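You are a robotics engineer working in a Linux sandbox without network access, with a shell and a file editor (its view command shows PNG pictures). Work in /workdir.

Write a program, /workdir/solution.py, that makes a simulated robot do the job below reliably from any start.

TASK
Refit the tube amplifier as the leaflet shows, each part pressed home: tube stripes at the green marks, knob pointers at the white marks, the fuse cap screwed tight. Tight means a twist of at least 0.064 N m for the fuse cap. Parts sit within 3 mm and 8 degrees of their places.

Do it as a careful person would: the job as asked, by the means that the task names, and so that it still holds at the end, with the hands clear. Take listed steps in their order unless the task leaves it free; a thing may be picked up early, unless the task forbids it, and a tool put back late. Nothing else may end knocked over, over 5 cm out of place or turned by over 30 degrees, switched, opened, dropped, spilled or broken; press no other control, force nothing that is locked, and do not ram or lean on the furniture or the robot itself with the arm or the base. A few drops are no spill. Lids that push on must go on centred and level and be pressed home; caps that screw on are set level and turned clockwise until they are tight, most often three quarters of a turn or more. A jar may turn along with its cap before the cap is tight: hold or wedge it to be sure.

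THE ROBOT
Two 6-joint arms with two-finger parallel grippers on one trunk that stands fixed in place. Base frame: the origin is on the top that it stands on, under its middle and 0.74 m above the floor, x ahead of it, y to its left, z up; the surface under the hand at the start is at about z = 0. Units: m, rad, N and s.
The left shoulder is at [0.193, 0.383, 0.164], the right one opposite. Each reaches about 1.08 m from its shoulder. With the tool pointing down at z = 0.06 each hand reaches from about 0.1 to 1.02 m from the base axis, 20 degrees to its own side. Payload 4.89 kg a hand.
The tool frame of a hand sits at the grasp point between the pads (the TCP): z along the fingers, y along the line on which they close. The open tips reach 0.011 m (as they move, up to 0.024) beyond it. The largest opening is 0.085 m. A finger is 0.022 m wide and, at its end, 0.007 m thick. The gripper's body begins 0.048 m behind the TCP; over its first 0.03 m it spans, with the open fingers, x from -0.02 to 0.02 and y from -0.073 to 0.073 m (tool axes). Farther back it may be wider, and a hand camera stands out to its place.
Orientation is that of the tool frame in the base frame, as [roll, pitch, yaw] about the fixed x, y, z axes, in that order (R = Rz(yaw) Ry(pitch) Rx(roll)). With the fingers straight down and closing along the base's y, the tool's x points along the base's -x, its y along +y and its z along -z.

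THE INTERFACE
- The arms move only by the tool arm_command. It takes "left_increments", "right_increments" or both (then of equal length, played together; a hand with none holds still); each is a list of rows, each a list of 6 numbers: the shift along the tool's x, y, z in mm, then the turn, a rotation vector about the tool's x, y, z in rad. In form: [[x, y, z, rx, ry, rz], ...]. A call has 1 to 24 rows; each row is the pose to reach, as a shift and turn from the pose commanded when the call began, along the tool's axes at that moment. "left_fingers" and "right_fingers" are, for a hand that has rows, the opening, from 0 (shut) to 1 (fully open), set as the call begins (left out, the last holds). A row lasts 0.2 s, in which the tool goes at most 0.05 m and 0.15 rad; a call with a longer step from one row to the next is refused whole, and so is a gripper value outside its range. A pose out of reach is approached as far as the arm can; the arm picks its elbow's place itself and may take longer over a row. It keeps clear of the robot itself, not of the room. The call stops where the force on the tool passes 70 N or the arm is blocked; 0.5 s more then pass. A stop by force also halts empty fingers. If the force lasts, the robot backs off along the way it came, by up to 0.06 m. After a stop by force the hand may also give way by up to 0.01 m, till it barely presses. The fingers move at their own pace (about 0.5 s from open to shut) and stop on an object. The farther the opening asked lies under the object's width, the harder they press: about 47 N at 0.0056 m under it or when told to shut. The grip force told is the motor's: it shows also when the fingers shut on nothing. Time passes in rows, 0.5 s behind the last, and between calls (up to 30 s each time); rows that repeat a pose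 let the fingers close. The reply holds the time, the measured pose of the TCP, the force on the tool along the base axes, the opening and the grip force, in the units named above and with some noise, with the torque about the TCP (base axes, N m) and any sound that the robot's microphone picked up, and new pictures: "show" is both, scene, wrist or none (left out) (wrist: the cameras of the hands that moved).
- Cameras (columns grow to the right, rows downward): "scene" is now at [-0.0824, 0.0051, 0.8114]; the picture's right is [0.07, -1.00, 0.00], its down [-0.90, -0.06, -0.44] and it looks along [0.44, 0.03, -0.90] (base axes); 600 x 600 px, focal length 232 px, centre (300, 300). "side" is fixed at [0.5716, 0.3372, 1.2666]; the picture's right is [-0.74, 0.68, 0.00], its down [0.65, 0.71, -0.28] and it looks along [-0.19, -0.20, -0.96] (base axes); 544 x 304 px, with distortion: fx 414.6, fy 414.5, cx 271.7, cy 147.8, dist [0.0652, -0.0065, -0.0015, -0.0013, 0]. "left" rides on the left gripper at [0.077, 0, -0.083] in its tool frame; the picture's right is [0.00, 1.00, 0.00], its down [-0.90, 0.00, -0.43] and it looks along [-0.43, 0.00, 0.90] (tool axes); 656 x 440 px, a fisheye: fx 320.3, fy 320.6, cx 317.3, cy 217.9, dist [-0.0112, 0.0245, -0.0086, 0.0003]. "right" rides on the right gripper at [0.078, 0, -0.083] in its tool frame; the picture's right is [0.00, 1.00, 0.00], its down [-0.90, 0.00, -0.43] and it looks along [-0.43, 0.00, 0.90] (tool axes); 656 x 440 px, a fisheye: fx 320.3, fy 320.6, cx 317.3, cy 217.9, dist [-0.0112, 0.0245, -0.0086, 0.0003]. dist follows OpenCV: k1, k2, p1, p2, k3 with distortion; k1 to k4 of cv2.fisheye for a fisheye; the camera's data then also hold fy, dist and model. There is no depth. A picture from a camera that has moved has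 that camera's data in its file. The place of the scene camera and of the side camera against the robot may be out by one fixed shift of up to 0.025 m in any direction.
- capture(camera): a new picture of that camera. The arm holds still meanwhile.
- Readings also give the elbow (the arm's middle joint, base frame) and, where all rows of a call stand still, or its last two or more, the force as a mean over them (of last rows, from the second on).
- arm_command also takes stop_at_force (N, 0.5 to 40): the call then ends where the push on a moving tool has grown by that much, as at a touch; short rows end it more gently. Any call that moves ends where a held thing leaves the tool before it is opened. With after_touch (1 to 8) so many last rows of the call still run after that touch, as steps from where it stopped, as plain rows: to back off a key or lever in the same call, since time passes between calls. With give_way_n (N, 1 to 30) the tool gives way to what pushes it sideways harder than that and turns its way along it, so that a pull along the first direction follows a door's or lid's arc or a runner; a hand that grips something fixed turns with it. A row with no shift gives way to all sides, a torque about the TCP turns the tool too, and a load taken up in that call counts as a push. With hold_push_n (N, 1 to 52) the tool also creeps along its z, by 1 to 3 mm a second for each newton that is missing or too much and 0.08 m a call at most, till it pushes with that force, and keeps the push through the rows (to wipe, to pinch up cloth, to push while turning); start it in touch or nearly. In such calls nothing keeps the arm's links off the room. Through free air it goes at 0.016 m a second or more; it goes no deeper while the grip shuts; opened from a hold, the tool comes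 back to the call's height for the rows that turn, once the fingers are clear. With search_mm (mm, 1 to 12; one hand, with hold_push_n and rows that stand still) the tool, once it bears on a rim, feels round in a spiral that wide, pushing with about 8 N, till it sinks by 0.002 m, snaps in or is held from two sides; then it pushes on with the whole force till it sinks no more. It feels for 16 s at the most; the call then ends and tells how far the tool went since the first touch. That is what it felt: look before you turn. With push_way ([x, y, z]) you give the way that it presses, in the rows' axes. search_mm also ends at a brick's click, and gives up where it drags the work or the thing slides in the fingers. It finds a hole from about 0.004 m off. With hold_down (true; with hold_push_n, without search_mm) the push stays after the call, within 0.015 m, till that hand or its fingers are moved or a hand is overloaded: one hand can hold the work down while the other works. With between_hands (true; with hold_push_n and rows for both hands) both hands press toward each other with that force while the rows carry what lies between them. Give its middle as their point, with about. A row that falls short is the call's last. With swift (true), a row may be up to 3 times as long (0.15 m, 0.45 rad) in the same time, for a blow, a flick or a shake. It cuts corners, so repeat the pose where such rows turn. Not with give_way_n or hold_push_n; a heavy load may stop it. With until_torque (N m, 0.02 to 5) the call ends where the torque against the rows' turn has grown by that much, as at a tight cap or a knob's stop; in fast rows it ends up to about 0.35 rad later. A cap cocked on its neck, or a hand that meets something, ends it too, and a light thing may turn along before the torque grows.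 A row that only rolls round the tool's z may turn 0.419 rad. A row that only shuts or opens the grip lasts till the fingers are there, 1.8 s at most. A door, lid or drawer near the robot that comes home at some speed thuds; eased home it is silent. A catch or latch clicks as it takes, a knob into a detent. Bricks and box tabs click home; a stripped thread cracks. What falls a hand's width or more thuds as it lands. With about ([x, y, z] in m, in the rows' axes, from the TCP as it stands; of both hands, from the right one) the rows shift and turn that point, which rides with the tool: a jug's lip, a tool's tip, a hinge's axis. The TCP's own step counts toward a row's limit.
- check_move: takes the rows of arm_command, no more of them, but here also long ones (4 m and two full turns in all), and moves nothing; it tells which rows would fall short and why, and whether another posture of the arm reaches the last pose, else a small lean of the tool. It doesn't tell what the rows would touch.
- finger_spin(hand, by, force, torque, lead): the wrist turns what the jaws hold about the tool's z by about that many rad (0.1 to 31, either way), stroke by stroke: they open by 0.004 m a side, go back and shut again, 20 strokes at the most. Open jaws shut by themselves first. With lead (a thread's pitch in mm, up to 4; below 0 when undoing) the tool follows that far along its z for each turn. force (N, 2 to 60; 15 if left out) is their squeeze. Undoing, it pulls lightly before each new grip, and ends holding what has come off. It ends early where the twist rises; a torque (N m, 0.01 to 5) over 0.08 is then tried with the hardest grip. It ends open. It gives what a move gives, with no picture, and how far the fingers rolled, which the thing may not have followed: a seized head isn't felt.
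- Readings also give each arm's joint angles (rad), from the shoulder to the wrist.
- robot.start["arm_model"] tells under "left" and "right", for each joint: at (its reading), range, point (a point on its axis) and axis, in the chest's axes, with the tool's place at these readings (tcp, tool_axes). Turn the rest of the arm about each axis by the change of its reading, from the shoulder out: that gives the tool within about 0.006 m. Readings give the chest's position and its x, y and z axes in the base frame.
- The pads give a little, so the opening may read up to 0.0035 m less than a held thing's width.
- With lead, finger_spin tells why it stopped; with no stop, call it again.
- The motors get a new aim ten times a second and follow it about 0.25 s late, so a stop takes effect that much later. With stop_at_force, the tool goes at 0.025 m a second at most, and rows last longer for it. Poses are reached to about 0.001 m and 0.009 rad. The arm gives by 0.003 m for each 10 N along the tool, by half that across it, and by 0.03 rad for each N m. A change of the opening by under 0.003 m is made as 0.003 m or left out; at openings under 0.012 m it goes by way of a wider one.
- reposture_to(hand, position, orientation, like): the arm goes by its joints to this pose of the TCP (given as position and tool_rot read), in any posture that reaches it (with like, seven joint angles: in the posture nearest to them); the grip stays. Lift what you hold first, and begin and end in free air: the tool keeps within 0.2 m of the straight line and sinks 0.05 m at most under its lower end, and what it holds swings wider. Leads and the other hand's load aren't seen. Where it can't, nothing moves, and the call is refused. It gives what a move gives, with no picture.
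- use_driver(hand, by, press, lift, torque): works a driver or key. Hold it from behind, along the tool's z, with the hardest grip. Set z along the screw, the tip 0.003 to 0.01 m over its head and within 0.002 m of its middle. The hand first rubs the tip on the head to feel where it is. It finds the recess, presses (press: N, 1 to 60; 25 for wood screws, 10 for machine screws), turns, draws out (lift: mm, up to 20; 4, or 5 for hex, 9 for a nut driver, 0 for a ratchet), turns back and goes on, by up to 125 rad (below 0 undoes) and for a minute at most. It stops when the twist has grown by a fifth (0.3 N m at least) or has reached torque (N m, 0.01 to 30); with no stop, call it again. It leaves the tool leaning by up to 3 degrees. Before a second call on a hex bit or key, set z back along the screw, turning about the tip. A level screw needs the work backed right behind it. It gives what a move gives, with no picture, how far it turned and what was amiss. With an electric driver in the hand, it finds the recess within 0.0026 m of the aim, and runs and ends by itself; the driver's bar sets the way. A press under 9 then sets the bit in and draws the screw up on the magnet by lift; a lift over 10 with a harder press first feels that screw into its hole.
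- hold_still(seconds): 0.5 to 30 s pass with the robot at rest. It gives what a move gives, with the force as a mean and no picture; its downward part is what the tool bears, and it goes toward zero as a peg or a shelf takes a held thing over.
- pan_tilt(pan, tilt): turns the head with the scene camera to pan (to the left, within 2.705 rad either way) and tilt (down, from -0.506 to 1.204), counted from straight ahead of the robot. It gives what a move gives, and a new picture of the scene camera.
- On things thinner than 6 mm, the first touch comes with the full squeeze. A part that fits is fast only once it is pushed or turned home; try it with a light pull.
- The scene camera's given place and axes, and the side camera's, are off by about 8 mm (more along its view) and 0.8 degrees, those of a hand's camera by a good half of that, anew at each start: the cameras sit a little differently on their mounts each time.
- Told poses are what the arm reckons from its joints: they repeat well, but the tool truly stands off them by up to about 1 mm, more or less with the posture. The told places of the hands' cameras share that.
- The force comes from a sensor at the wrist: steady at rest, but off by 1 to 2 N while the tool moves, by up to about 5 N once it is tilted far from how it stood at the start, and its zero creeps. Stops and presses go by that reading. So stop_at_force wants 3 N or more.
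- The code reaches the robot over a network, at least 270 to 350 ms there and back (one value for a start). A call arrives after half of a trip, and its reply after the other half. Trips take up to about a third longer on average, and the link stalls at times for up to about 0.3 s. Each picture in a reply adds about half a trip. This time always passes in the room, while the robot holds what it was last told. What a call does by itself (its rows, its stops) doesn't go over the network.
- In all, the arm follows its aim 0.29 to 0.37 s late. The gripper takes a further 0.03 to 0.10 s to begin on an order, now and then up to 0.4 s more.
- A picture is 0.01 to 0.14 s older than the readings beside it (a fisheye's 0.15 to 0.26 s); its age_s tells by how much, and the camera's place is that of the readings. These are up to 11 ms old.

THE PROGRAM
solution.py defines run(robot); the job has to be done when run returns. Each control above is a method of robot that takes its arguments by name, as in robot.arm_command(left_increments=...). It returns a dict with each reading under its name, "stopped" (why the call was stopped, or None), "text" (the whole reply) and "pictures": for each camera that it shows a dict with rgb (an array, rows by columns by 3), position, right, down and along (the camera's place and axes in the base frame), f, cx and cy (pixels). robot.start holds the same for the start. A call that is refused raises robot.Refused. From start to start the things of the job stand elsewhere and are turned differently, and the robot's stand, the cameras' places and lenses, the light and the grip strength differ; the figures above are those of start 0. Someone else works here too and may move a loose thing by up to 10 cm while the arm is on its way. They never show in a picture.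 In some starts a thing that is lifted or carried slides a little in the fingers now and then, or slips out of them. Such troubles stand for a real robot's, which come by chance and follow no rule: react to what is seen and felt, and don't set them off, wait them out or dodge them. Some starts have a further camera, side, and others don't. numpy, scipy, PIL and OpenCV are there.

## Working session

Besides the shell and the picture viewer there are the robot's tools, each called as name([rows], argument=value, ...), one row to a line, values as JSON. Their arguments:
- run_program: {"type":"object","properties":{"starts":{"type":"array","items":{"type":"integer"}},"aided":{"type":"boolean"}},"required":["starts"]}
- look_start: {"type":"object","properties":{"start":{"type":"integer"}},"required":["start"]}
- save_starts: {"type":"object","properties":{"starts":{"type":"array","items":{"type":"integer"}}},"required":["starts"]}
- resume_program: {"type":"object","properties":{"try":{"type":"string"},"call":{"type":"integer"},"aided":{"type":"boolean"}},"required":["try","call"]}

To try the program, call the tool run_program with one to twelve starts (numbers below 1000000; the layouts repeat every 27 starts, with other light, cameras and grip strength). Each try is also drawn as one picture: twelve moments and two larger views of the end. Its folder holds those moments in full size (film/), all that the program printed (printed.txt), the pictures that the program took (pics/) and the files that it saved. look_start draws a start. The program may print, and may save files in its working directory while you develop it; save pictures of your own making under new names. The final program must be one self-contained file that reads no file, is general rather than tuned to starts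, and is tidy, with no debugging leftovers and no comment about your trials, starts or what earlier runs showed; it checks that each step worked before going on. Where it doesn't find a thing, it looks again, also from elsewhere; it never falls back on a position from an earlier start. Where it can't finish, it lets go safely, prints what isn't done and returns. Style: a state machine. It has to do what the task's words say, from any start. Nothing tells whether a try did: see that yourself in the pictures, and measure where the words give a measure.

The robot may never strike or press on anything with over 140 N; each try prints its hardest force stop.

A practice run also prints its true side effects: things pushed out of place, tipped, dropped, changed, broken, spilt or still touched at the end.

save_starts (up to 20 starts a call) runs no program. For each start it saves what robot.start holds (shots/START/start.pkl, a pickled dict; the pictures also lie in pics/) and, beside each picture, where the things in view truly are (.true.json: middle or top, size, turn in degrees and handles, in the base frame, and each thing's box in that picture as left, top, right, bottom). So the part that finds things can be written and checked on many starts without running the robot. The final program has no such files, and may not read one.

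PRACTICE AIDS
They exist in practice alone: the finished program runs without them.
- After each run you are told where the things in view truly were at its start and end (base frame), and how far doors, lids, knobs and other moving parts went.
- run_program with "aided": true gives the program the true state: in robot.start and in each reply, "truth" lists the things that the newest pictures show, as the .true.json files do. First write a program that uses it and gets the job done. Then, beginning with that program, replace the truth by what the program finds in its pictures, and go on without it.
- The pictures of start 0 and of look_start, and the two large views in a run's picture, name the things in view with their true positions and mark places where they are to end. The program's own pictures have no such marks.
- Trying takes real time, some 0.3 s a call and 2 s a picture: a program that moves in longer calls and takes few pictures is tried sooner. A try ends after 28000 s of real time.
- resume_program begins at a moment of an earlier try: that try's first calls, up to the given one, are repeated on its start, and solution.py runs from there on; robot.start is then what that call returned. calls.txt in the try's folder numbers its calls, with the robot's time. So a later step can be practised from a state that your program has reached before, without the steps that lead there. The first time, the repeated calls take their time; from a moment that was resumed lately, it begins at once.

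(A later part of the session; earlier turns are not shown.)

```bash
cd /workdir; cat src/h_bench.py src/k_arms.py
```

```text
# ---------------------------------------------------------------- the bench

LYING = TUBES + ("capacitor", "shield can")
LEAST_SCORE = {"brown tube": 0.35, "black tube": 0.39, "red tube": 0.37, "capacitor": 0.45, "shield can": 0.37,
               "fuse": 0.3, "fuse cap": 0.38, "knob": 0.37}
LEAST_SCORE_IN_RACK = {"brown tube": 0.29, "black tube": 0.19, "red tube": 0.28, "fuse": 0.1}
RACK_FLOOR = {"fuse": 0.004, **dict.fromkeys(TUBES, 0.006)}


class Bench:
    """Where the fixtures stand, and which parts lie loose or are fitted."""

    def __init__(self, amplifier):
        self.amplifier, self.rack, self.leaflet = amplifier, None, None
        self.top = self.bare = None
        self.loose, self.fitted, self.mistakes, self.doubted = [], [], [], []
        self.fallen = set()

    def large_solids(self):
        amplifier, leaflet = self.amplifier, self.leaflet
        lean = np.arctan2(LEAFLET_DEPTH, LEAFLET_HEIGHT)
        board = Box(leaflet(np.array([LEAFLET_DEPTH / 2 + 4, 0, LEAFLET_HEIGHT / 2]) * MM), turn(Z, leaflet.angle) @ turn(Y, lean),
                    np.array([5, LEAFLET_HALF, np.hypot(LEAFLET_DEPTH, LEAFLET_HEIGHT) / 2 + 4]) * MM)
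        back = leaflet.box((LEAFLET_DEPTH / 2, -LEAFLET_HALF, 0), (LEAFLET_DEPTH + 50, LEAFLET_HALF + 5, LEAFLET_HEIGHT / 2))
        transformers = [amplifier.box((48, side * 97, 57), (102, side * 163, 117)) for side in (-1, 1)]
        return [amplifier.box((-117, -166, 0), (108, 166, 57)), board, back] + transformers

    def rack_solid(self):
        return self.rack.box((-RACK_HALF, -RACK_HALF, 0), (RACK_HALF, RACK_HALF, RACK_Z / MM))

    def fittings(self):
        """The sockets, clamps, shafts and the fuse holder."""
        sizes = {"brown tube": (17, SOCKET_Z), "black tube": (17, SOCKET_Z), "red tube": (17, SOCKET_Z),
                 "capacitor": (18, CLAMP_Z), "fuse": (8.5, HOLDER_Z), "knob": (5, SHAFT_Z)}
        return [Cylinder(self.amplifier([x * MM, y * MM, DECK_Z]), self.amplifier([x * MM, y * MM, top]), radius * MM)
                for kind, (radius, top) in sizes.items() for x, y in SEATS[kind]]

    def fitted_parts(self):
        return [standing(kind, self.amplifier([x * MM, y * MM, 0]), HOME_Z[kind]) for kind, (x, y) in self.fitted]

    def solids(self, leave_out=None):
        parts = [solid for part in self.loose + self.fitted_parts() if part is not leave_out for solid in part.solids()]
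        return self.large_solids() + [self.rack_solid()] + self.fittings() + POST + parts

    @property
    def in_sight(self):
        return clear_of(self.large_solids() + [self.rack_solid()])

    def sight_of(self, part):
        """A test like in_sight for the points of a loose part, which the other parts may hide as well."""
        others = [solid for thing in self.loose + self.fitted_parts() if thing is not part and gap(thing.middle, part.middle) < 0.2
                  for solid in thing.solids()]
        return clear_of(self.large_solids() + [self.rack_solid()] + others)

    def in_rack(self, part):
        return part.is_upright and np.abs(self.rack.local(part.middle)[:2]).max() < RACK_HALF * MM and part.kind in RACK_FLOOR

    def free_holes(self):
        holes = [self.rack([x * RACK_PITCH, y * RACK_PITCH, 0]) for x, y in product((-1, 0, 1), repeat=2)]
        return [hole for hole in holes if all(gap(hole, part.middle) > 0.02 for part in self.loose)]

    def on_amplifier(self, part):
        return part.middle[2] > DECK_Z and self.large_solids()[0].distance(at_height(part.middle, DECK_Z / 2)) < 0

    def next_seat(self, kind):
        return SEATS[kind][sum(fitted == kind for fitted, _ in self.fitted)]

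    def seat(self, kind, z):
        """The point at this height over the next free seat of a kind."""
        return self.amplifier([*np.multiply(self.next_seat(kind), MM), z])

    def missing(self, kind):
        return len(SEATS[kind]) - sum(part.kind == kind for part in self.loose + self.fitted_parts())

    def least_score(self, part):
        """How well a part has to fit the views of a survey to be believed."""
        return (LEAST_SCORE_IN_RACK if self.in_rack(part) else LEAST_SCORE)[part.kind]

    def is_possible(self, part):
        """Whether a part is over the table and in nothing else but a hole."""
        core = np.array([part.at(share * part.shape.length) for share in (0.3, 0.5, 0.7)])
        core = core[core[:, 2] > RACK_Z + 5 * MM] if self.in_rack(part) else core
        return read_map(self.top, part.middle) and all(solid.distance(core).min() > 0.4 * part.shape.radius for solid in self.solids())

    def refutations(self, part):
        """How often a closer look has shown that there is no such part at this place."""
        return sum(wrong.kind == part.kind and gap(wrong.middle, part.middle) < 0.01 for wrong in self.mistakes)

    def accept(self, candidates, last_resort=False):
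        """Add the best of these fits, as far as parts of their kinds are missing.  One that was refuted before has to wait."""
        for part in sorted(candidates, key=lambda part: self.refutations(part) + self.least_score(part) - part.score):
            if part.score > self.least_score(part) and self.missing(part.kind) and self.is_possible(part):
                (self.doubted if self.refutations(part) and not last_resort else self.loose).append(part)

    def find_in_rack(self, views):
        """Add the tubes and the fuse that stand in the rack's holes."""
        self.accept([fit_upright(standing(kind, hole, RACK_FLOOR[kind]), views, MM, self.in_sight)
                     for hole in self.free_holes() for kind in TUBES if self.missing(kind)])
        holes = self.free_holes()
        if self.missing("fuse") and holes:
            table = TableMap(views, RACK_Z)
            wood = [table.colour("wood")[np.linalg.norm((table.points - hole)[..., :2], axis=-1) < 9 * MM].mean() for hole in holes]
            self.accept([replace(standing("fuse", holes[np.argmax(wood)], RACK_FLOOR["fuse"]), score=1.0)])

    def unclaimed(self, table):
        """The places of a map that lie over the table top and in nothing known."""
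        return self.top & np.all([solid.distance(table.points) > 4 * MM for solid in self.solids()], 0)

    def find_flat(self, views, table, spare):
        """Add parts that stand or lie flat on the table, from so many more guesses than there are parts missing."""
        allowed, fits = self.unclaimed(table), []
        for kind in filter(self.missing, SEATS):
            count = self.missing(kind) + spare
            if kind in LYING:
                guesses = table.guesses(kind, lying_axes(kind, SHAPES[kind].resting_rise), 0.0, allowed, count)
                fits += [fit_resting(guess, views, 4 * MM, self.in_sight) for guess in guesses]
            elif kind != "fuse":
                guesses = table.guesses(kind, [Z], 0.0, allowed, count) if kind == "knob" else cap_guesses(views, allowed, count)
                fits += [fit_upright(guess, views, 3 * MM, self.in_sight) for guess in guesses]
        self.accept(fits)

    def find_leaning(self, views):
        table = TableMap(views, 0.028, self.large_solids())
        allowed = self.unclaimed(table)
        self.accept([fit_resting(guess, views, 5 * MM, self.in_sight, lean=0.2)
                     for kind in filter(self.missing, LYING) for rise in (-0.7, -0.3, 0.3, 0.7)
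                     for guess in table.guesses(kind, lying_axes(kind, rise), 0.0, allowed, 2)])

    def find_fallen(self, views, support):
        """Add parts of the kinds that may have fallen, where they have come to rest on top of this box."""
        floor, fits = support.middle[2] + support.half[2], []
        for kind in filter(self.missing, sorted(self.fallen)):
            table = TableMap(views, floor + np.clip(SHAPES[kind].radius, 5 * MM, 0.015), self.large_solids() if floor < DECK_Z / 2 else ())
            allowed = self.unclaimed(table) & (support.distance(table.points * (1, 1, 0) + (floor - MM) * Z) < 0)
            axes = [*lying_axes(kind, SHAPES[kind].resting_rise)] + [-Z] * (kind in SHORT)
            fits += [(fit_upright if guess.is_on_end else fit_resting)(guess, views, 3 * MM, self.in_sight)
                     for guess in table.guesses(kind, axes, floor, allowed, 8)]
        self.accept(fits)

    def survey(self, views):
        """Find the rack, the leaflet and all loose parts anew."""
        self.rack, self.leaflet = find_rack(views)[0], find_leaflet(views, self.amplifier)[0]
        self.top, self.bare = find_table(views)
        self.loose, self.doubted = [], []
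        self.find_fallen(views, self.rack_solid())
        self.find_in_rack(views)
        table = TableMap(views, 0.015, self.large_solids())
        for spare in (2, 6):
            self.find_flat(views, table, spare)
        self.find_fallen(views, TABLE)
        if any(map(self.missing, LYING)):
            self.find_leaning(views)
        self.find_fallen(views, self.large_solids()[0])
        self.accept(self.doubted, True)


# ---------------------------------------------------------------- driving the arms

ROW_SHIFT, ROW_TURN, ROWS_PER_CALL = 0.044, 0.13, 22


class Setback(Exception):
    """A step did not work out."""


class Dropped(Setback):
    def __init__(self, hand, kind):
        super().__init__(f"the {kind} slipped out of the {hand} hand")
        self.kind = kind


class OutOfReach(Setback):
    def __init__(self, pose, trouble="fell short of"):
        super().__init__(f"the {pose.hand} arm {trouble} {pose.position.round(3)}")
        self.pose = pose


def stations(rows):
    """Shares of a way that is so many rows long.  The last steps are short, so that the arm settles on its aim."""
    left = np.r_[np.linspace(rows, 0.27, max(int(np.ceil(rows - 0.27)), 0) + 1)[1:], 0.09, 0.0]
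    return 1 - left[left < rows] / rows if rows > 0 else np.ones(1)


class Arms:
    """The robot's two arms: their state, their loads, their cameras and their moves."""

    def __init__(self, robot):
        self.robot, self.reading = robot, dict(robot.start)
        self.cameras = {hand: Camera() for hand in HANDS}
        self.load = dict.fromkeys(HANDS)
        self.snaps = 0

    def pose(self, hand):
        axes = Rotation.from_euler("xyz", self.reading[f"{hand}_tool_rot"]).as_matrix()
        return Pose(hand, np.array(self.reading[f"{hand}_position"], float), axes, self.reading[f"{hand}_grip_width"])

    def joints(self, hand):
        joints = self.pose(hand).joints
        return np.delete(self.reading[f"{hand}_joint angles"], 2) if joints is None else joints

    def twist(self, hand, about):
        """The torque with which the tool turns its load about this point, clockwise as seen from above."""
        return self.reading[f"{hand}_wrist_torque"][2] + np.cross(self.pose(hand).position - about, self.reading[f"{hand}_ft_force"])[2]

    def carried(self, hand):
        """The hand's load in the base frame."""
        return self.load[hand].moved(self.pose(hand))

    def solids(self, hand):
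        return link_solids(hand, self.joints(hand)) + self.pose(hand).boxes() + (self.carried(hand).solids() if self.load[hand] else [])

    def note(self, reply):
        """Take in the readings of a reply, and notice a load that has left its hand."""
        self.reading.update(reply)
        self.snaps += "heard: snap" in reply["text"]
        for hand, load in self.load.items():
            if load and self.pose(hand).opening < 0.5 * grip_width(load):
                self.load[hand] = None
                raise Dropped(hand, load.kind)

    def look(self, hand):
        """Take a picture.  Only the palm can hide a load; any part of the robot can hide what is on the table."""
        self.note(self.robot.capture(camera=hand))
        *fingers, palm = self.pose(hand).bodies()[:11]
        links = POST + link_solids(hand, self.joints(hand)) + link_solids(other(hand), self.joints(other(hand)))
        rest = fingers + self.pose(other(hand)).bodies() + [link.skin() for link in links]
        return View(self.cameras[hand], self.reading["pictures"][hand], self.pose(hand).position,
                    [palm] if any(self.load.values()) else [palm] + rest)

    def play(self, poses, opening=None, **options):
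        """Take a tool through these poses.  Returns whether the robot stopped on the way."""
        hand = poses[0].hand
        if opening is not None:
            options[f"{hand}_fingers"] = float(np.clip(opening / WIDEST, 0, 1))
        for first in range(0, len(poses), ROWS_PER_CALL):
            start, batch = self.pose(hand), poses[first:first + ROWS_PER_CALL]
            rows = [np.r_[(pose.position - start.position) @ start.axes / MM, rotvec(start.axes.T @ pose.axes)].tolist() for pose in batch]
            try:
                self.note(self.robot.arm_command(**{f"{hand}_increments": rows}, **options))
            except self.robot.Refused as refusal:
                raise Setback(f"the {hand} arm refused a move: {refusal}") from None
            if "out of reach" in self.reading["text"] and not self.pose(hand).is_near(batch[-1], 3 * MM):
                raise OutOfReach(poses[-1])
            if self.reading["stopped"]:
                return True
        return False

    def line(self, goal, step=ROW_SHIFT, **options):
        """Move a tool in a straight line, by this much a row.  Returns whether the robot stopped on the way."""
        start = self.pose(goal.hand)
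        shift, swing = goal.position - start.position, rotvec(goal.axes @ start.axes.T)
        shares = stations(max(np.linalg.norm(shift) / step, np.linalg.norm(swing) / ROW_TURN))
        return self.play([Pose(goal.hand, start.position + share * shift, turn(swing, share) @ start.axes) for share in shares], **options)

    def probe(self, goal):
        """Move a tool in a straight line that is meant to be free, but stop at a touch.  Returns whether there was one."""
        return self.line(goal, 0.02, stop_at_force=8)

    def approach(self, goal):
        if self.probe(goal):
            raise Setback(f"the {goal.hand} hand touched something on its way")

    def follow(self, hand, waypoints, opening=None):
        """Move an arm along straight lines in joint space."""
        poses = []
        for start, end in zip(waypoints, waypoints[1:]):
            joints = sweep(start, end, 0.01)
            tcps, axes, _ = forward(hand, joints)
            turns = Rotation.from_matrix(axes[1:] @ axes[:-1].transpose(0, 2, 1)).magnitude()
            rows = np.r_[0, np.cumsum(np.maximum(np.linalg.norm(np.diff(tcps, axis=0), axis=1) / ROW_SHIFT, turns / ROW_TURN))]
            if rows[-1] > 1e-3:
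                poses += poses_at(hand, np.stack([np.interp(stations(rows[-1]) * rows[-1], rows, angles) for angles in joints.T], -1))
        if self.play(poses or [self.pose(hand)], opening):
            raise Setback(f"the {hand} arm was stopped on its way: {self.reading['stopped']}")

    def push(self, hand, force, poses=None, **options):
        """Push straight down with this force while the tool stands still or goes through these poses."""
        pose = self.pose(hand)
        return self.play(poses or [pose] * 3, hold_push_n=force, push_way=(-Z @ pose.axes).tolist(), **options)

    def press(self, hand, forces):
        """Push down ever harder till something snaps.  Returns whether it did."""
        for force in forces:
            if not self.snaps:
                self.push(hand, force)
        return self.snaps > 0

    def set_fingers(self, hand, opening):
        self.play([self.pose(hand)] * 2, opening)

    def grip(self, hand, part):
        """Shut the fingers on a part that lies between them, and check that they hold it."""
        opening = self.pose(hand).opening
        self.set_fingers(hand, 0.0)
        load = part.relative(self.pose(hand))
        load = replace(load, middle=load.middle * (1, 0, 1), axis=unit(load.axis * (1, 0, 1)))
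        if not -3.5 * MM < self.pose(hand).opening - grip_width(load) < 4 * MM:
            self.set_fingers(hand, opening)
            raise Setback(f"the {hand} hand did not get hold of the {part.kind}")
        self.load[hand] = load

    def let_go(self, hand, spare):
        self.load[hand] = None
        self.set_fingers(hand, self.pose(hand).opening + spare)
```

```bash
cd /workdir; cat src/b_solids.py src/c_parts.py; cat dev/hook.py dev/rl.py
```

```text
# ---------------------------------------------------------------- solids

@dataclass
class Frame:
    """Where a thing stands on the table: its origin and its heading."""
    origin: np.ndarray
    angle: float

    def __call__(self, local):
        return self.origin + np.asarray(local, float) @ turn(Z, self.angle).T

    def local(self, points):
        return (points - self.origin) @ turn(Z, self.angle)

    def box(self, low, high):
        """The box between two corners that are given in this frame, in mm."""
        low, high = np.array(low) * MM, np.array(high) * MM
        return Box(self((low + high) / 2), turn(Z, self.angle), np.abs(high - low) / 2)


@dataclass
class Box:
    middle: np.ndarray
    axes: np.ndarray
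    half: np.ndarray

    def distance(self, points):
        beyond = np.abs((points - self.middle) @ self.axes) - self.half
        return np.linalg.norm(np.maximum(beyond, 0), axis=-1) + np.minimum(beyond.max(-1), 0)

    def skin(self):
        corners = np.stack(np.meshgrid(*[np.linspace(-1, 1, 5)] * 3), -1).reshape(-1, 3)
        return self.middle + (corners * self.half) @ self.axes.T


@dataclass
class Cylinder:
    start: np.ndarray
    end: np.ndarray
    radius: float

    def distance(self, points):
        axis, offset = unit(self.end - self.start), points - (self.start + self.end) / 2
        along = offset @ axis
        out = np.linalg.norm(offset - along[..., None] * axis, axis=-1) - self.radius
        past = np.abs(along) - np.linalg.norm(self.end - self.start) / 2
        return np.hypot(np.maximum(out, 0), np.maximum(past, 0)) + np.minimum(np.maximum(out, past), 0)

    def skin(self, rings=6):
        circle = level(np.linspace(0, 2 * np.pi, 12, endpoint=False)) @ frame_about(self.end - self.start).T
        return (np.linspace(self.start, self.end, rings)[:, None] + self.radius * circle).reshape(-1, 3)


def clear_of(solids):
    """A test that tells which points these solids leave in sight of an eye."""
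    def in_sight(points, eye):
        sight_lines = points[:, None] + unit(eye - points)[:, None] * np.geomspace(2 * MM, 0.16, 20)[:, None]
        return np.all([solid.distance(sight_lines).min(1) > 0 for solid in solids], 0)

    return in_sight


def link_solids(hand, joints):
    """The links of an arm as cylinders that reach over their joints."""
    links = [(a[0], b[0], radius, unit(b[0] - a[0]) * radius) for a, b, radius in forward(hand, joints)[2]]
    return [Cylinder(a - over, b + over, radius) for a, b, radius, over in links]


POST = [Cylinder(-0.01 * Z, 0.03 * Z, 0.055), Cylinder(np.array([0, 0, 0.0]), np.array([-0.08, 0, 0.9]), 0.04)]
WIDEST = 0.085


def finger_reach(width):
    """How far the finger tips reach beyond the TCP at this opening."""
    return np.interp(width, [0.0, 0.02, 0.04, 0.06, 0.085], [0.0235, 0.0235, 0.0225, 0.019, 0.011])


def hand_blocks(width):
    """The gripper as flat blocks in tool axes: for each the corners (y, z) of its side and its range of x, in mm."""
    inner, tip = width / 2 / MM, finger_reach(width) / MM
    finger = [([(inner, tip), (inner + 7, tip), (inner + 7, tip - 5), (inner, tip - 5)], (-11, 11)),
              ([(inner, tip - 5), (inner + 13, tip - 6), (inner + 16, tip - 36), (inner, tip - 38)], (-11, 11)),
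              ([(inner + 4, tip - 38), (inner + 24, tip - 37), (inner + 31, tip - 46), (inner + 4, tip - 52)], (-19, 19)),
              ([(inner + 4, tip - 52), (inner + 31, tip - 46), (71, -72), (20, -62)], (-19, 19)),
              ([(20, -62), (71, -72), (71, -92), (20, -92)], (-20, 20))]
    mirrored = [([(-y, z) for y, z in corners], span) for corners, span in finger]
    body = [([(-25, -48), (25, -48), (25, -80), (-25, -80)], (-20, 20)),
            ([(-39, -80), (39, -80), (39, -130), (-39, -130)], (-30, 39)),
            ([(-18, -81), (18, -81), (18, -125), (-18, -125)], (-57, -30)),
            ([(-24, -80), (24, -80), (24, -125), (-24, -125)], (39, 102))]
    return finger + mirrored + body


def block_points(corners, span, pitch):
    """Points on the faces of a block, about a pitch apart."""
    a, b, c, d = np.array(corners, float)
    count = lambda *lengths: int(np.ceil(max(lengths) / pitch)) + 1
    u = np.linspace(0, 1, count(np.linalg.norm(b - a), np.linalg.norm(c - d)))[:, None, None]
    v = np.linspace(0, 1, count(np.linalg.norm(d - a), np.linalg.norm(c - b)))[None, :, None]
    side = (a + u * (b - a)) * (1 - v) + (d + u * (c - d)) * v
    rim = np.vstack([side[0], side[-1], side[1:-1, 0], side[1:-1, -1]])
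    return np.array([(x, y, z) for x in np.linspace(*span, count(span[1] - span[0]))
                     for y, z in (side.reshape(-1, 2) if x in span else rim)]) * MM


@lru_cache(maxsize=None)
def hand_points(width_mm, pitch):
    return np.vstack([block_points(corners, span, pitch) for corners, span in hand_blocks(width_mm * MM)])


@dataclass(frozen=True, eq=False)
class Pose:
    """A hand's TCP, its tool axes and the opening of its fingers."""
    hand: str
    position: np.ndarray
    axes: np.ndarray
    opening: float = WIDEST

    def __call__(self, local):
        return self.position + local @ self.axes.T

    def shifted(self, offset):
        return replace(self, position=self.position + offset)

    def backed(self, distance):
        return self.shifted(-distance * self.axes[:, 2])

    def rolled(self, angle):
        return replace(self, axes=self.axes @ turn(Z, angle))

    def opened(self, spare):
        return replace(self, opening=min(self.opening + spare, WIDEST))

    def is_near(self, pose, distance):
        """Whether the fingers lie within this distance of those of another pose."""
        marks = np.vstack([np.zeros(3), 0.05 * np.eye(3)])
        return np.linalg.norm(self(marks) - pose(marks), axis=1).max() < distance

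    @cached_property
    def joints(self):
        return inverse(self.hand, self.position, self.axes)

    def points(self, pitch):
        return self(hand_points(round(self.opening / MM), pitch))

    def bodies(self):
        """Points on each block of the gripper: ten of the fingers, the palm, and those behind it."""
        return [self(block_points(*block, 12)) for block in hand_blocks(self.opening)]

    def pads(self):
        """The ends of the two fingers as boxes."""
        half = np.array([11, 7, 19]) * MM
        return [Box(self(np.array([0, side * (self.opening / 2 + half[1]), finger_reach(self.opening) - half[2]])), self.axes, half) for side in (-1, 1)]

    def boxes(self):
        """The gripper as a few boxes."""
        tip, side = finger_reach(self.opening) / MM, self.opening / 2 / MM
        blocks = np.array([[(-11, -side - 16, -16), (11, side + 16, tip)], [(-19, -side - 31, -45), (19, side + 31, tip - 37)],
                           [(-20, -71, -92), (20, 71, -45)], [(-57, -39, -130), (102, 39, -80)]]) * MM
        return [Box(self((low + high) / 2), self.axes, (high - low) / 2) for low, high in blocks]


def poses_at(hand, joints, opening=WIDEST):
    return [Pose(hand, tcp, axes, opening) for tcp, axes in zip(*forward(hand, joints)[:2])]


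# ---------------------------------------------------------------- the parts

class Shape:
    """A body of revolution with a colour that tells it from the others.

    Its outline runs from foot to top as (height, radius, colour from there on), in mm."""

    def __init__(self, telling, outline):
        self.telling = telling
        self.length = outline[-1][0] * MM
        self.heights = np.array([row[0] for row in outline]) * MM - self.length / 2
        self.radii = np.array([row[1] for row in outline]) * MM
        self.colours = [row[2] for row in outline[:-1]]
        self.radius = self.radii.max()
        self.corners = np.stack([self.radii, 0 * self.radii, self.heights], -1)
        self.slopes = unit(np.diff(self.corners, axis=0))
        self.normals = np.cross(Y, self.slopes)

    def radius_at(self, height):
        return np.interp(height, self.heights, self.radii, left=0.0, right=0.0)

    def support(self, rise):
        """The height of the middle over what the part rests on, when its axis rises by this angle."""
        rise = np.asarray(rise)[..., None]
        return (self.radii * np.abs(np.cos(rise)) - self.heights * np.sin(rise)).max(-1)

    @property
    def resting_rise(self):
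        rises = np.radians(np.arange(-10, 10, 0.25))
        return rises[np.argmin(self.support(rises))]


def tube(colour, base, glass, dome):
    pins = [(0, 0, None), (0, 4, None), (2, 10, None), (14, 10, colour), (14, base[1], colour)]
    return Shape(colour, pins + [(*corner, "glass") for corner in [base] + glass] + [(*corner, "dome") for corner in dome] + [(dome[-1][0], 0, None)])


SHAPES = {
    "brown tube": tube("brown", (34, 16.4), [(35.3, 15.2), (66, 20.8), (76.5, 21.9), (94, 15.9)], [(107.9, 13.6), (115, 10.3), (117, 5)]),
    "black tube": tube("black", (30.5, 15.5), [(32, 15.1)], [(87.9, 14.7), (94.8, 11.2), (97.3, 5)]),
    "red tube": tube("red", (27.4, 14.3), [(28.6, 13.5)], [(63.6, 12.7), (69.4, 9.9), (71.3, 4.5)]),
    "capacitor": Shape("blue", [(0, 0, "blue"), (0, 13.4, "blue"), (1, 14.4, "blue"), (59, 14.4, "blue"), (60, 13.4, "blue"), (61.2, 11.5, None), (61.2, 0, None)]),
    "shield can": Shape("metal", [(0, 0, None), (0, 18.2, "metal"), (0, 19, "metal"), (76, 19, "metal"), (81.6, 17, "mirror"), (81.6, 7.8, None), (81.6, 0, None)]),
    "fuse": Shape("metal", [(0, 0, "metal"), (0, 3.0, "metal"), (32, 3.0, "metal"), (32, 0, None)]),
    "fuse cap": Shape("red", [(0, 0, "black"), (0, 9.6, "black"), (26.3, 9.6, "black"), (26.3, 5, "red"), (26.3, 0, None)]),
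    "knob": Shape("cream", [(0, 0, "cream"), (0, 14.6, "cream"), (1.5, 14.6, "cream"), (4, 11.2, "cream"), (19, 10.2, "cream"), (19, 0, None)]),
}


@dataclass(eq=False)
class Part:
    """A part with its middle and its axis from foot to top.

    mark is the way that its stripe or pointer faces, once seen; blank lists the ways in which it was not found;
    certainty sums up how clearly its ends were told apart."""
    kind: str
    middle: np.ndarray
    axis: np.ndarray
    mark: np.ndarray = None
    blank: np.ndarray = field(default_factory=lambda: np.zeros((0, 3)))
    certainty: float = 0.0
    score: float = 0.0

    @property
    def shape(self):
        return SHAPES[self.kind]

    def at(self, height):
        """The point of the axis at this height over the foot."""
        return self.middle + (height - self.shape.length / 2) * self.axis

    @property
    def is_upright(self):
        return self.axis[2] > 0.95

    @property
    def is_on_end(self):
        return abs(self.axis[2]) > 0.95

    @property
    def floor(self):
        """The height of its lowest point."""
        return self.middle[2] - self.shape.support(elevation(self.axis))

    @property
    def marked_side(self):
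        """The way that the mark faces, or else the side that has been looked at least."""
        if self.mark is not None:
            return self.mark
        sides = level(np.radians(np.arange(0, 360, 10))) @ frame_about(self.axis).T
        return sides[np.exp(5 * sides @ self.blank.T).sum(1).argmin()]

    def reversed(self):
        return replace(self, axis=-self.axis, certainty=-self.certainty)

    def moved(self, pose):
        """The part in the base frame, when it is given in the frame of a tool with this pose."""
        return replace(self, middle=pose(self.middle), axis=pose.axes @ self.axis, blank=self.blank @ pose.axes.T,
                       mark=None if self.mark is None else pose.axes @ self.mark)

    def relative(self, pose):
        """The part in the frame of a tool with this pose."""
        return self.moved(Pose(pose.hand, -pose.axes.T @ pose.position, pose.axes.T))

    def solids(self):
        s = self.shape
        return [Cylinder(self.middle + a * self.axis, self.middle + b * self.axis, max(r, t))
                for a, b, r, t in zip(s.heights, s.heights[1:], s.radii, s.radii[1:]) if b - a > 2.5 * MM]


def settled(kind, place, floor, axis):
    """A part with this axis that rests on a floor of this height."""
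    return Part(kind, at_height(place, floor + SHAPES[kind].support(elevation(axis))), axis)


def standing(kind, place, floor):
    return settled(kind, place, floor, Z)


def grip_width(load):
    """How wide the pads stand when they hold a part that lies so in the tool's frame."""
    heights = np.linspace(-0.5, 0.5, 60) * load.shape.length
    x, _, z = (load.middle + heights[:, None] * load.axis).T
    outside = np.maximum(np.abs(x) - 11 * MM, np.abs(z - 4.5 * MM) - 18 * MM)
    return 2 * load.shape.radius_at(heights[outside <= max(outside.min(), 0)]).max()


# ================================================================ development wrapper (not part of the final program)
import pickle, time, traceback, resource, fcntl, ctypes, os
RESUME = None
STOP_AFTER = None
SCRIPT = None
class Spy:
    def __init__(s, robot):
        s.r, s.start, s.Refused, s.n, s.calls, s.last = robot, robot.start, robot.Refused, 0, {}, robot.start
    def __getattr__(s, name):
        def call(**kw):
            s.n += 1
            try: reply = getattr(s.r, name)(**kw)
            except s.r.Refused as e:
                LOG(f'   #{s.n} REFUSED {e}'); raise
            s.last = reply
            s.calls[s.n] = (name, kw, {k: v for k, v in reply.items() if k != 'pictures'}, {h: {k: v for k, v in p.items() if k != 'rgb'} for h, p in reply['pictures'].items()})
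            ex = [x for x in reply['text'].split('\n') if x and not x.startswith(('clock', 'left_', 'right_', 'chest', 'head', 'left joints', 'right joints', 'truth', 'picture'))]
            opts = {k: v for k, v in kw.items() if not k.endswith(('increments', 'push_way', 'camera'))}
            if name == 'arm_command' and (ex or set(opts) - {'left_fingers', 'right_fingers', 'stop_at_force'}) and not (opts.get('hold_push_n') == 4 and not ex):
                h = 'left' if 'left_increments' in kw else 'right'
                ex = [('touch' if 'as much as was asked' in x else x[:230]) for x in ex]
                LOG(f"   #{s.n} {h[0]} {opts} {mm(reply[h + '_position'])} F{reply[h + '_ft_force']} Tz{reply[h + '_wrist_torque'][2]} w{reply[h + '_grip_width'] * 1000:.1f} {ex}")
            return reply
        return call
def mm(v): return '(' + ' '.join(f'{x * 1000:.1f}' for x in v) + ')'
def dg(v): return 'None' if v is None else f'{np.degrees(heading(v)):.1f}'
def LOG(x):
    with open('log.txt', 'a') as f: f.write(x + '\n')
def plain(x):
    if isinstance(x, (Part, Frame, Camera)): return (type(x).__name__, {k: plain(v) for k, v in x.__dict__.items()})
    if isinstance(x, Pose): return ('Pose', {k: getattr(x, k) for k in ('hand', 'position', 'axes', 'opening')})
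    if isinstance(x, list): return [plain(v) for v in x]
    if isinstance(x, dict): return {k: plain(v) for k, v in x.items()}
    return x
def fancy(x):
    if isinstance(x, tuple) and len(x) == 2 and isinstance(x[0], str) and x[0] in ('Part', 'Frame', 'Camera', 'Pose'): return globals()[x[0]](**{k: fancy(v) for k, v in x[1].items()})
    if isinstance(x, list): return [fancy(v) for v in x]
    if isinstance(x, dict): return {k: fancy(v) for k, v in x.items()}
    return x
TNAME = {'brown tube': 'brown based', 'black tube': 'black based', 'red tube': 'red based', 'capacitor': 'capacitor', 'shield can': 'shield can', 'knob': 'knob', 'fuse': 'cartridge', 'fuse cap': 'cap '}
def versus(spy, part):
    T = [t for t in spy.last.get('truth', []) if TNAME[part.kind] in t['name'] + ' ' and np.linalg.norm(t['centre'] - part.middle) < 0.04]
    if not T: return ''
    t = min(T, key=lambda t: np.linalg.norm(t['centre'] - part.middle))
    return f" | err{mm(part.middle - t['centre'])} yaw{t['yaw']} tilt{t['tilt']}"
def snapshot(job):
    b = job.bench
    return plain(dict(bench={k: v for k, v in b.__dict__.items() if not callable(v) or k != 'survey'}, load=job.arms.load, cameras=job.arms.cameras, out=job.planner.avoided,
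                      index=next((k for k, p in enumerate(b.loose) if p is job.part), None),
                      job={k: v for k, v in job.__dict__.items() if k not in ('arms', 'bench', 'planner', 'views') and not callable(v)}))
def restore(job, snap):
    snap = fancy(snap); job.bench.__dict__.update(snap['bench']); job.arms.load, job.arms.cameras, job.planner.avoided = snap['load'], snap['cameras'], snap['out']
    job.__dict__.update(snap['job'])
    if snap['index'] is not None: job.part = job.bench.loose[snap['index']]
def run(robot):
    spy = Spy(robot); job = Job(spy); snaps, events = [], []; first = [None]
    if RESUME:
        n, name, snap = [x for x in pickle.load(open(f'/workdir/runs/{RESUME[0]}/dev.pkl', 'rb'))['snaps'] if x[0] == RESUME[1]][0]
        restore(job, snap); spy.n = n; first[0] = State[name]
    def save(): pickle.dump(dict(calls=spy.calls, snaps=snaps, events=events), open('dev.pkl', 'wb'))
    step, look, sight, measure, loc = job.step, job.arms.look, job.sight, job.measure, locate
    def step_(state):
        if first[0]: state, first[0] = first[0], None
        if STOP_AFTER and len(job.bench.fitted) >= STOP_AFTER: return State.FINISH
        snaps.append((spy.n, state.name, snapshot(job)))
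        LOG(f"#{spy.n} t{job.arms.reading['clock']:.0f} cpu{time.process_time():.0f} {state.name} {job.kind} {len(job.bench.fitted)}" + (f' {mm(job.part.middle)}' if state.name == 'INSPECT' else ''))
        out = step(state)
        if state.name in ('ENTER', 'PRESS') and job.holder: LOG(f'   depth {job.depth() * 1000:.1f}')
        if state.name in ('SURVEY', 'RELEASE', 'RECOVER', 'TAMP'): save()
        return out
    def look_(hand):
        view = look(hand); view.n = spy.n; return view
    def sight_(hand):
        before = job.part; ok = sight(hand); p = job.part
        events.append(('sight', [spy.n], plain(before), plain(p), ok))
        LOG(f'   #{spy.n} sight {hand[0]} {ok} d{mm(p.middle - before.middle)} s{p.score:.2f} ax{dg(p.axis)}{f' c{p.certainty:.2f}' if p.certainty else ''}{'' if p.mark is None else f' mark{dg(p.mark)} z{p.mark[2]:.2f}'}' + versus(spy, p)); return ok
    def measure_(hand, views, *a, **k):
        before = job.arms.load[hand]; p = measure(hand, views, *a, **k); l = job.arms.load[hand]
        events.append(('measure', [v.n for v in views], hand, plain(before), plain(l)))
        LOG(f'   #{spy.n} measure {hand[0]} foot{mm(l.at(0))} d{mm(l.at(0) - before.at(0))} ax{mm(l.axis)} s{p.score:.2f}{f' c{p.certainty:.2f}' if p.certainty else ''}{'' if l.mark is None else f' mark{l.mark.round(2)} world{dg(p.mark)}'}' + versus(spy, p)); return p
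    def loc_(views, amp, *a):
        f, c = loc(views, amp, *a); LOG(f'   locate n{c} d{mm(f.origin - amp.origin)} a{np.degrees(f.angle):.2f}'); return f, c
    survey = job.bench.survey
    def survey_(views):
        with open(f'/tmp/survey{os.getpid() % 3}.lock', 'w') as lock:
            fcntl.flock(lock, fcntl.LOCK_EX); survey(views)
            for v in views:
                v.likenesses.clear(); [v.__dict__.pop(k, None) for k in ('tint', 'ground', 'grey')]
            ctypes.CDLL('libc.so.6').malloc_trim(0)
    job.bench.survey = survey_
    job.step, job.arms.look, job.sight, job.measure = step_, look_, sight_, measure_
    globals().update(locate=loc_, print=lambda *a: LOG('!! ' + ' '.join(map(str, a))))
    try: SCRIPT(job, spy) if SCRIPT else job.run()
    except Exception: LOG('!! ' + traceback.format_exc()); raise
    finally: save()
"""helpers for the folders of dev runs"""
from lib import *
_src=open('/workdir/dev/hook.py').read(); exec(_src[_src.index('def plain'):_src.index('TNAME')])
from PIL import Image
class Run:
    def __init__(s,name):
        s.dir=glob.glob(f'/workdir/runs/{name}')[0]; D=pickle.load(open(s.dir+'/dev.pkl','rb')); s.calls,s.snaps,s.events=D['calls'],D['snaps'],D['events']
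        s.cams=fancy(s.snaps[-1][2]['cameras']); s.first=min(s.calls)
        s.caps=[n for n,c in sorted(s.calls.items()) if c[3]]
        s.files=sorted((f for f in glob.glob(s.dir+'/pics/*.png') if not os.path.basename(f).startswith('000')),key=lambda f:int(os.path.basename(f).split('_')[0]))
    def reading(s,n):
        return next(s.calls[k][2] for k in range(n,s.first-1,-1) if k in s.calls and 'clock' in s.calls[k][2])
    def view(s,n):
        (h,pic),=s.calls[n][3].items(); f=s.files[len(s.files)-len(s.caps)+s.caps.index(n)]; assert h in f
        v=mkview(s.cams[h],h,dict(pic,rgb=np.array(Image.open(f).convert('RGB'))),s.reading(n),any(e[0]=='measure' and n in e[1] for e in s.events)); v.n=n; return v
    def snap(s,n):
        return fancy([x for x in s.snaps if x[0]<=n][-1][2])
    def bench(s,n):
        b=Bench(None); b.__dict__.update(s.snap(n)['bench']); return b
    def event(s,n):
        return [[fancy(x) for x in e] for e in s.events if n in e[1]][-1]
    def part(s,n):
        e=s.event(n)
        if e[0]=='sight': return e[3]
        rd=s.reading(n); h=e[2]
        return e[4].moved(Pose(h,np.array(rd[h+'_position']),Rotation.from_euler('xyz',rd[h+'_tool_rot']).as_matrix()))
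    def truth(s,n): return s.calls[n][2].get('truth',[])
if __name__=='__main__':
    R=Run(sys.argv[1]); mode=sys.argv[2]; ns=[int(a) for a in sys.argv[3:]]
    if mode=='full': show([R.view(n).rgb for n in ns],2 if len(ns)<5 else 3,labels=[str(n) for n in ns],scale=1 if len(ns)<5 else 0.75)
    else: show([overlay(R.view(n),R.part(n),r=int(mode),k=max(1,200//int(mode))) for n in ns],4,labels=[str(n) for n in ns])
```

```bash
cd /workdir/dev; export OMP_NUM_THREADS=1 OPENBLAS_NUM_THREADS=1; cat t74.py; python t74.py 2>&1 | cut -c1-220 | head -60; cat dry.py | head -120
```

```text
from rl import *
import re
for d in sorted(glob.glob('/workdir/runs/019*')+glob.glob('/workdir/runs/02[0-4]*')):
    name=os.path.basename(d); s=int(name.split('start')[1])%27
    R=Run(name); b=bench(s)
    near=[p for p in b.loose if p.is_upright and p.kind in TUBES[:2] and gap(p.middle,(0.06,0.42))<0.215]
    ev=[]; prev=np.array([-1.3,-0.216]); lo=0; gone=None
    for n,(nm,kw,r,_) in sorted(R.calls.items()):
        if 'clock' not in r: continue
        q=np.array(r['left_joint angles'][:2])
        if near and gone is None and r['left_grip_width']<0.04 and gap(r['left_position'],near[0].middle)<0.02: gone=n
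        if near and gone is None and gap(r['right_position'],near[0].middle)<0.02 and r['right_grip_width']<0.04: gone=n
        m=re.findall(r'the (.*) leant on something, up to (\d+)',r['text'])
        if m: ev.append((n,m[0][0][:9],int(m[0][1]),*prev.round(2).tolist(),*q.round(2).tolist()))
        elif gone is None and not ev: lo=min(lo,q[0])
        elif gone is None and near and min(prev[0],q[0])<-1.0 and abs(prev[0]-q[0])>0.02: ev.append((n,'free',0,*prev.round(2).tolist(),*q.round(2).tolist()))
        prev=q
    if ev or near: print(name,s,[(int(gap(p.middle,(0.06,0.42))*1000),round(-np.pi/2-heading(p.middle-(0.06,0.42,0)),2).item()) for p in near],'lo',lo,'gone',gone,ev[:7])
019_start0 0 [(210, -1.73)] lo -0.906 gone 240 []
019_start13 13 [(210, -2.08)] lo -1.061 gone 297 []
019_start4 4 [] lo -2.803 gone None [(277, 'left uppe', 14, -1.53, -0.11, 0.78, 0.01)]
020_start37 10 [(184, -1.48)] lo -0.902 gone None [(15, 'left uppe', 29, -0.9, -0.25, -1.7, -0.1), (30, 'free', 0, -1.7, -0.1, 0.19, 0.05), (180, 'free', 0, -0.9, -0.25, -1.7, -0.1), (194, 'free', 0, -1.7, -0.1, 0.18, 0.
020_start41 14 [(187, -1.82)] lo -1.243 gone 261 [(16, 'left uppe', 22, -0.9, -0.25, -1.7, -0.1), (31, 'free', 0, -1.7, -0.1, 0.18, 0.06)]
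020_start53 26 [(193, -1.93)] lo -0.901 gone 359 [(15, 'left uppe', 16, -0.9, -0.25, -1.7, -0.1), (16, 'left uppe', 6, -1.7, -0.1, -1.7, -0.1), (18, 'left uppe', 4, -1.7, -0.1, -1.7, -0.1), (25, 'left uppe', 5, -1.7, -0.
021_start41 14 [(187, -1.82)] lo -1.243 gone None [(16, 'left uppe', 15, -0.9, -0.25, -1.7, -0.1), (31, 'free', 0, -1.7, -0.1, 0.18, 0.06), (125, 'left uppe', 13, -0.16, -0.4, -2.26, 0.04), (126, 'free', 0, -2.26, 0.04, 
021_start53 26 [(193, -1.93)] lo -0.902 gone None [(15, 'left uppe', 14, -0.9, -0.25, -1.7, -0.1), (25, 'left uppe', 5, -1.7, -0.1, -1.7, -0.1), (30, 'free', 0, -1.7, -0.1, 0.18, 0.05), (60, 'left uppe', 26, -0.3, -0.58,
022_start41 14 [(187, -1.82)] lo -1.243 gone None [(16, 'left uppe', 26, -0.9, -0.25, -1.7, -0.1), (31, 'free', 0, -1.7, -0.1, 0.18, 0.06), (97, 'left uppe', 35, -0.9, -0.25, -2.71, 0.13), (98, 'free', 0, -2.71, 0.13, -2
022_start50 23 [] lo -1.705 gone None [(796, 'left fore', 54, 1.06, 0.81, 1.06, 0.85), (797, 'left fore', 6, 1.06, 0.85, 1.06, 0.85), (798, 'left fore', 5, 1.06, 0.85, 1.04, 0.75)]
022_start53 26 [(193, -1.93)] lo -0.899 gone None [(15, 'left uppe', 12, -0.9, -0.25, -1.7, -0.1), (16, 'left uppe', 6, -1.7, -0.1, -1.7, -0.1), (25, 'left uppe', 5, -1.7, -0.1, -1.7, -0.1), (30, 'free', 0, -1.7, -0.1, 0
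024_start72 18 [(174, -1.5)] lo -0.902 gone None [(15, 'left uppe', 38, -0.9, -0.25, -1.7, -0.1), (30, 'free', 0, -1.7, -0.1, 0.18, 0.05), (186, 'free', 0, -0.06, -0.51, -1.18, -0.57), (187, 'free', 0, -1.18, -0.57, -1.5
024_start78 24 [(189, -1.49)] lo -0.899 gone None [(15, 'left uppe', 20, -0.9, -0.25, -1.7, -0.1), (30, 'free', 0, -1.7, -0.1, 0.18, 0.05), (339, 'free', 0, -0.9, -0.25, -1.7, -0.1), (353, 'free', 0, -1.7, -0.1, 0.18, 0.
from lib import *
import lib
from multiprocessing import Pool
class Fake:
    class Refused(Exception): pass
    def __init__(s,layout):
        st=pickle.load(open(f'/workdir/shots/{layout}/start.pkl','rb')) if os.path.exists(f'/workdir/shots/{layout}/start.pkl') else pickle.load(open('/workdir/shots/0/start.pkl','rb'))
        s.start={k:v for k,v in st.items() if k!='pictures'}; s.r=dict(s.start); s.t=0; s.n=0; s.turned=0; s.log=[]; s.worst={}
    def reply(s,text='',stopped=None): s.n+=1; s.t+=0.9; return dict(s.r,text=text,stopped=stopped,pictures={})
    def capture(s,camera): s.t+=1; return s.reply()
    def arm_command(s,**kw):
        h='left' if 'left_increments' in kw else 'right'; job=s.job; p0=job.arms.pose(h); rows=np.array(kw[h+'_increments']); prev=np.zeros(6); text=''; stopped=None
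        assert 1<=len(rows)<=24
        if h+'_fingers' in kw:
            w=kw[h+'_fingers']*0.085
            if w==0 and s.state not in('NUDGE','TAMP'):
                part=job.arms.carried(other(h)) if job.arms.load[other(h)] else (job.part if s.state=='PICK' else standing('fuse cap',p0.position,0.07))
                w=grip_width(part.relative(p0))
            s.r[h+'_grip_width']=w
        obst=Obstacles(job.planner.solids(job.part if s.state in('PICK','NUDGE') else None)+job.arms.solids(other(h))[:12]); q0=p0.joints
        if s.state=='TAMP' and 'stop_at_force' in kw: rows=rows[rows[:,2]<28.5]
        for r in rows:
            if np.linalg.norm(r[:3]-prev[:3])>50 or np.linalg.norm(rotvec(turn(prev[3:],1).T@turn(r[3:],1)))>0.15: s.log.append(f'LONG ROW in {s.state}')
            s.t+=max(0.2,np.linalg.norm(r[:3]-prev[:3])/25 if 'stop_at_force' in kw else 0); prev=r
            p=Pose(h,p0(r[:3]*MM),p0.axes@turn(r[3:],1),s.r[h+'_grip_width'])
            if p.joints is None: s.log.append(f'no ik {s.state} {p.position.round(3)}'); continue
            if q0 is not None and np.abs(p.joints-q0).max()>0.6: s.log.append(f'joint jump {s.state} {(p.joints-q0).round(2)}')
            q0=p.joints
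            room=min(obst.room(p.points(12),0.02),obst.link_room(h,p.joints,0.02)[0]+LINK_MARGIN)
            if room<0.0005: s.log.append(f'TOUCH {s.state} {job.kind} {h} {room*1000:.0f} {p.position.round(3)}')
            s.r[h+'_position'],s.r[h+'_tool_rot'],s.r[h+'_joint angles']=p.position,Rotation.from_matrix(p.axes).as_euler('xyz'),np.insert(p.joints,2,0)
        s.r[h+'_wrist_torque']=[0,0,0.0]; s.r[h+'_ft_force']=[0,0,0.0]
        if kw.get('hold_push_n',0)>20 and s.state=='PRESS': text='heard: snap'
        if s.state=='SCREW' and kw.get('hold_push_n')==4:
            s.turned+=abs(rows[-1,5])
            if s.turned>13: s.r[h+'_wrist_torque']=[0,0,0.3]; s.log.append(f'arc {np.degrees(job.angles[0]):.0f}..{np.degrees(job.angles[-1]):.0f}') if np.ptp(job.angles)<0.5 else 0
        return s.reply(text,stopped)
def one(layout):
    t0=time.process_time(); F=Fake(layout); job=F.job=Job(F); B=bench(layout); rnd=np.random.default_rng(layout); seq=[]
    while B.missing('knob'): B.loose.append(standing('knob',(0.019,-0.291),0))
    for p in B.loose:
        if p.kind=='knob': p.mark=level(rnd.uniform(-3.14,3.14))
        if p.kind in TUBES and p.is_upright: p.mark=level(np.pi+rnd.uniform(-.78,.78))
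    if os.environ.get('TOPPLE'):
        for k,p in enumerate(B.loose):
            axis=rising(rnd.uniform(-3.14,3.14),p.shape.resting_rise)
            if p.kind in SHORT: B.loose[k]=settled(p.kind,p.middle,0.0,axis if rnd.random()<0.7 else -Z)
            if p.kind=='fuse': B.loose[k]=settled(p.kind,p.middle+0.012*level(rnd.uniform(0,6.28)),RACK_Z,axis)
    job.arms.look=lambda h:F.capture(h); job.calibrate=lambda v:setattr(job.bench,'amplifier',B.amplifier); job.find_amplifier_again=lambda *v:0
    job.bench.survey=lambda v:job.bench.__dict__.update({k:getattr(B,k) for k in('rack','leaflet','top','bare','loose')})
    def sight(h):
        if job.part.kind=='knob' and job.part.is_upright and job.part.mark is None: job.part.mark=level(rnd.uniform(-3.14,3.14))
        job.views=[0]; job.part.certainty=1.0*(job.part.kind in TWO_ENDED); return True
    def measure(h,v):
        l=job.arms.load[h]
        if l.kind in TUBES and l.mark is None and rnd.random()<0.8: l.mark=frame_about(l.axis)@level(rnd.uniform(-3.14,3.14))
        return job.arms.carried(h)
    job.sight,job.measure=sight,measure; lib.locate=lambda v,a,*_:(a,5); lib.print=lambda x:F.log.append(f'[{job.kind}] '+x)
    step=job.step
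    def st(x):
        F.state=x.name; seq.append(x.name)
        if os.environ.get('FROM') and x.name=='CHOOSE' and job.bench.rack is not None and not job.bench.fitted:
            job.bench.fitted=[(k,s) for k in SEATS for s in SEATS[k]][:int(os.environ['FROM'])]
            for k,s in job.bench.fitted: B.loose.remove(next(p for p in B.loose if p.kind==k))
        if os.environ.get('FROM') and not os.environ.get('TOPPLE'): print(x.name,job.kind,job.holder,None if job.part is None else job.part.middle.round(3),f'cpu{time.process_time()-t0:.0f}',flush=True); assert len(seq)<60
        out=step(x)
        if os.environ.get('TRACE') and x.name in('PICK','SET_DOWN','RECOVER'):
            print(layout,x.name,job.kind,[(h[0],job.arms.pose(h).position.round(2),job.arms.joints(h).round(2)) for h in HANDS if job.arms.pose(h).position[2]<0.25],F.log[-1:] if x.name=='RECOVER' else '',f'cpu{time.process_time()-t0:.0f}',flush=True)
        if seq.count('RECOVER')>5: job.steps=999
        return out
    job.step=st; job.run()
    out=list(dict.fromkeys(x for x in F.log if 'refitted' not in x and 'is fitted' not in x and 'takes a twist' not in x))
    print(layout,f'cpu{time.process_time()-t0:.0f} t{F.t:.0f} n{F.n}',{k:seq.count(k) for k in('PASS_OVER','NUDGE','SET_DOWN','RECOVER') if k in seq},out[:7],len(out) if len(out)>7 else '',flush=True)
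if __name__=='__main__':
    L=[int(a) for a in sys.argv[1:]] or range(27)
    one(L[0]) if len(L)==1 else Pool(2).map(one,L,1)
```

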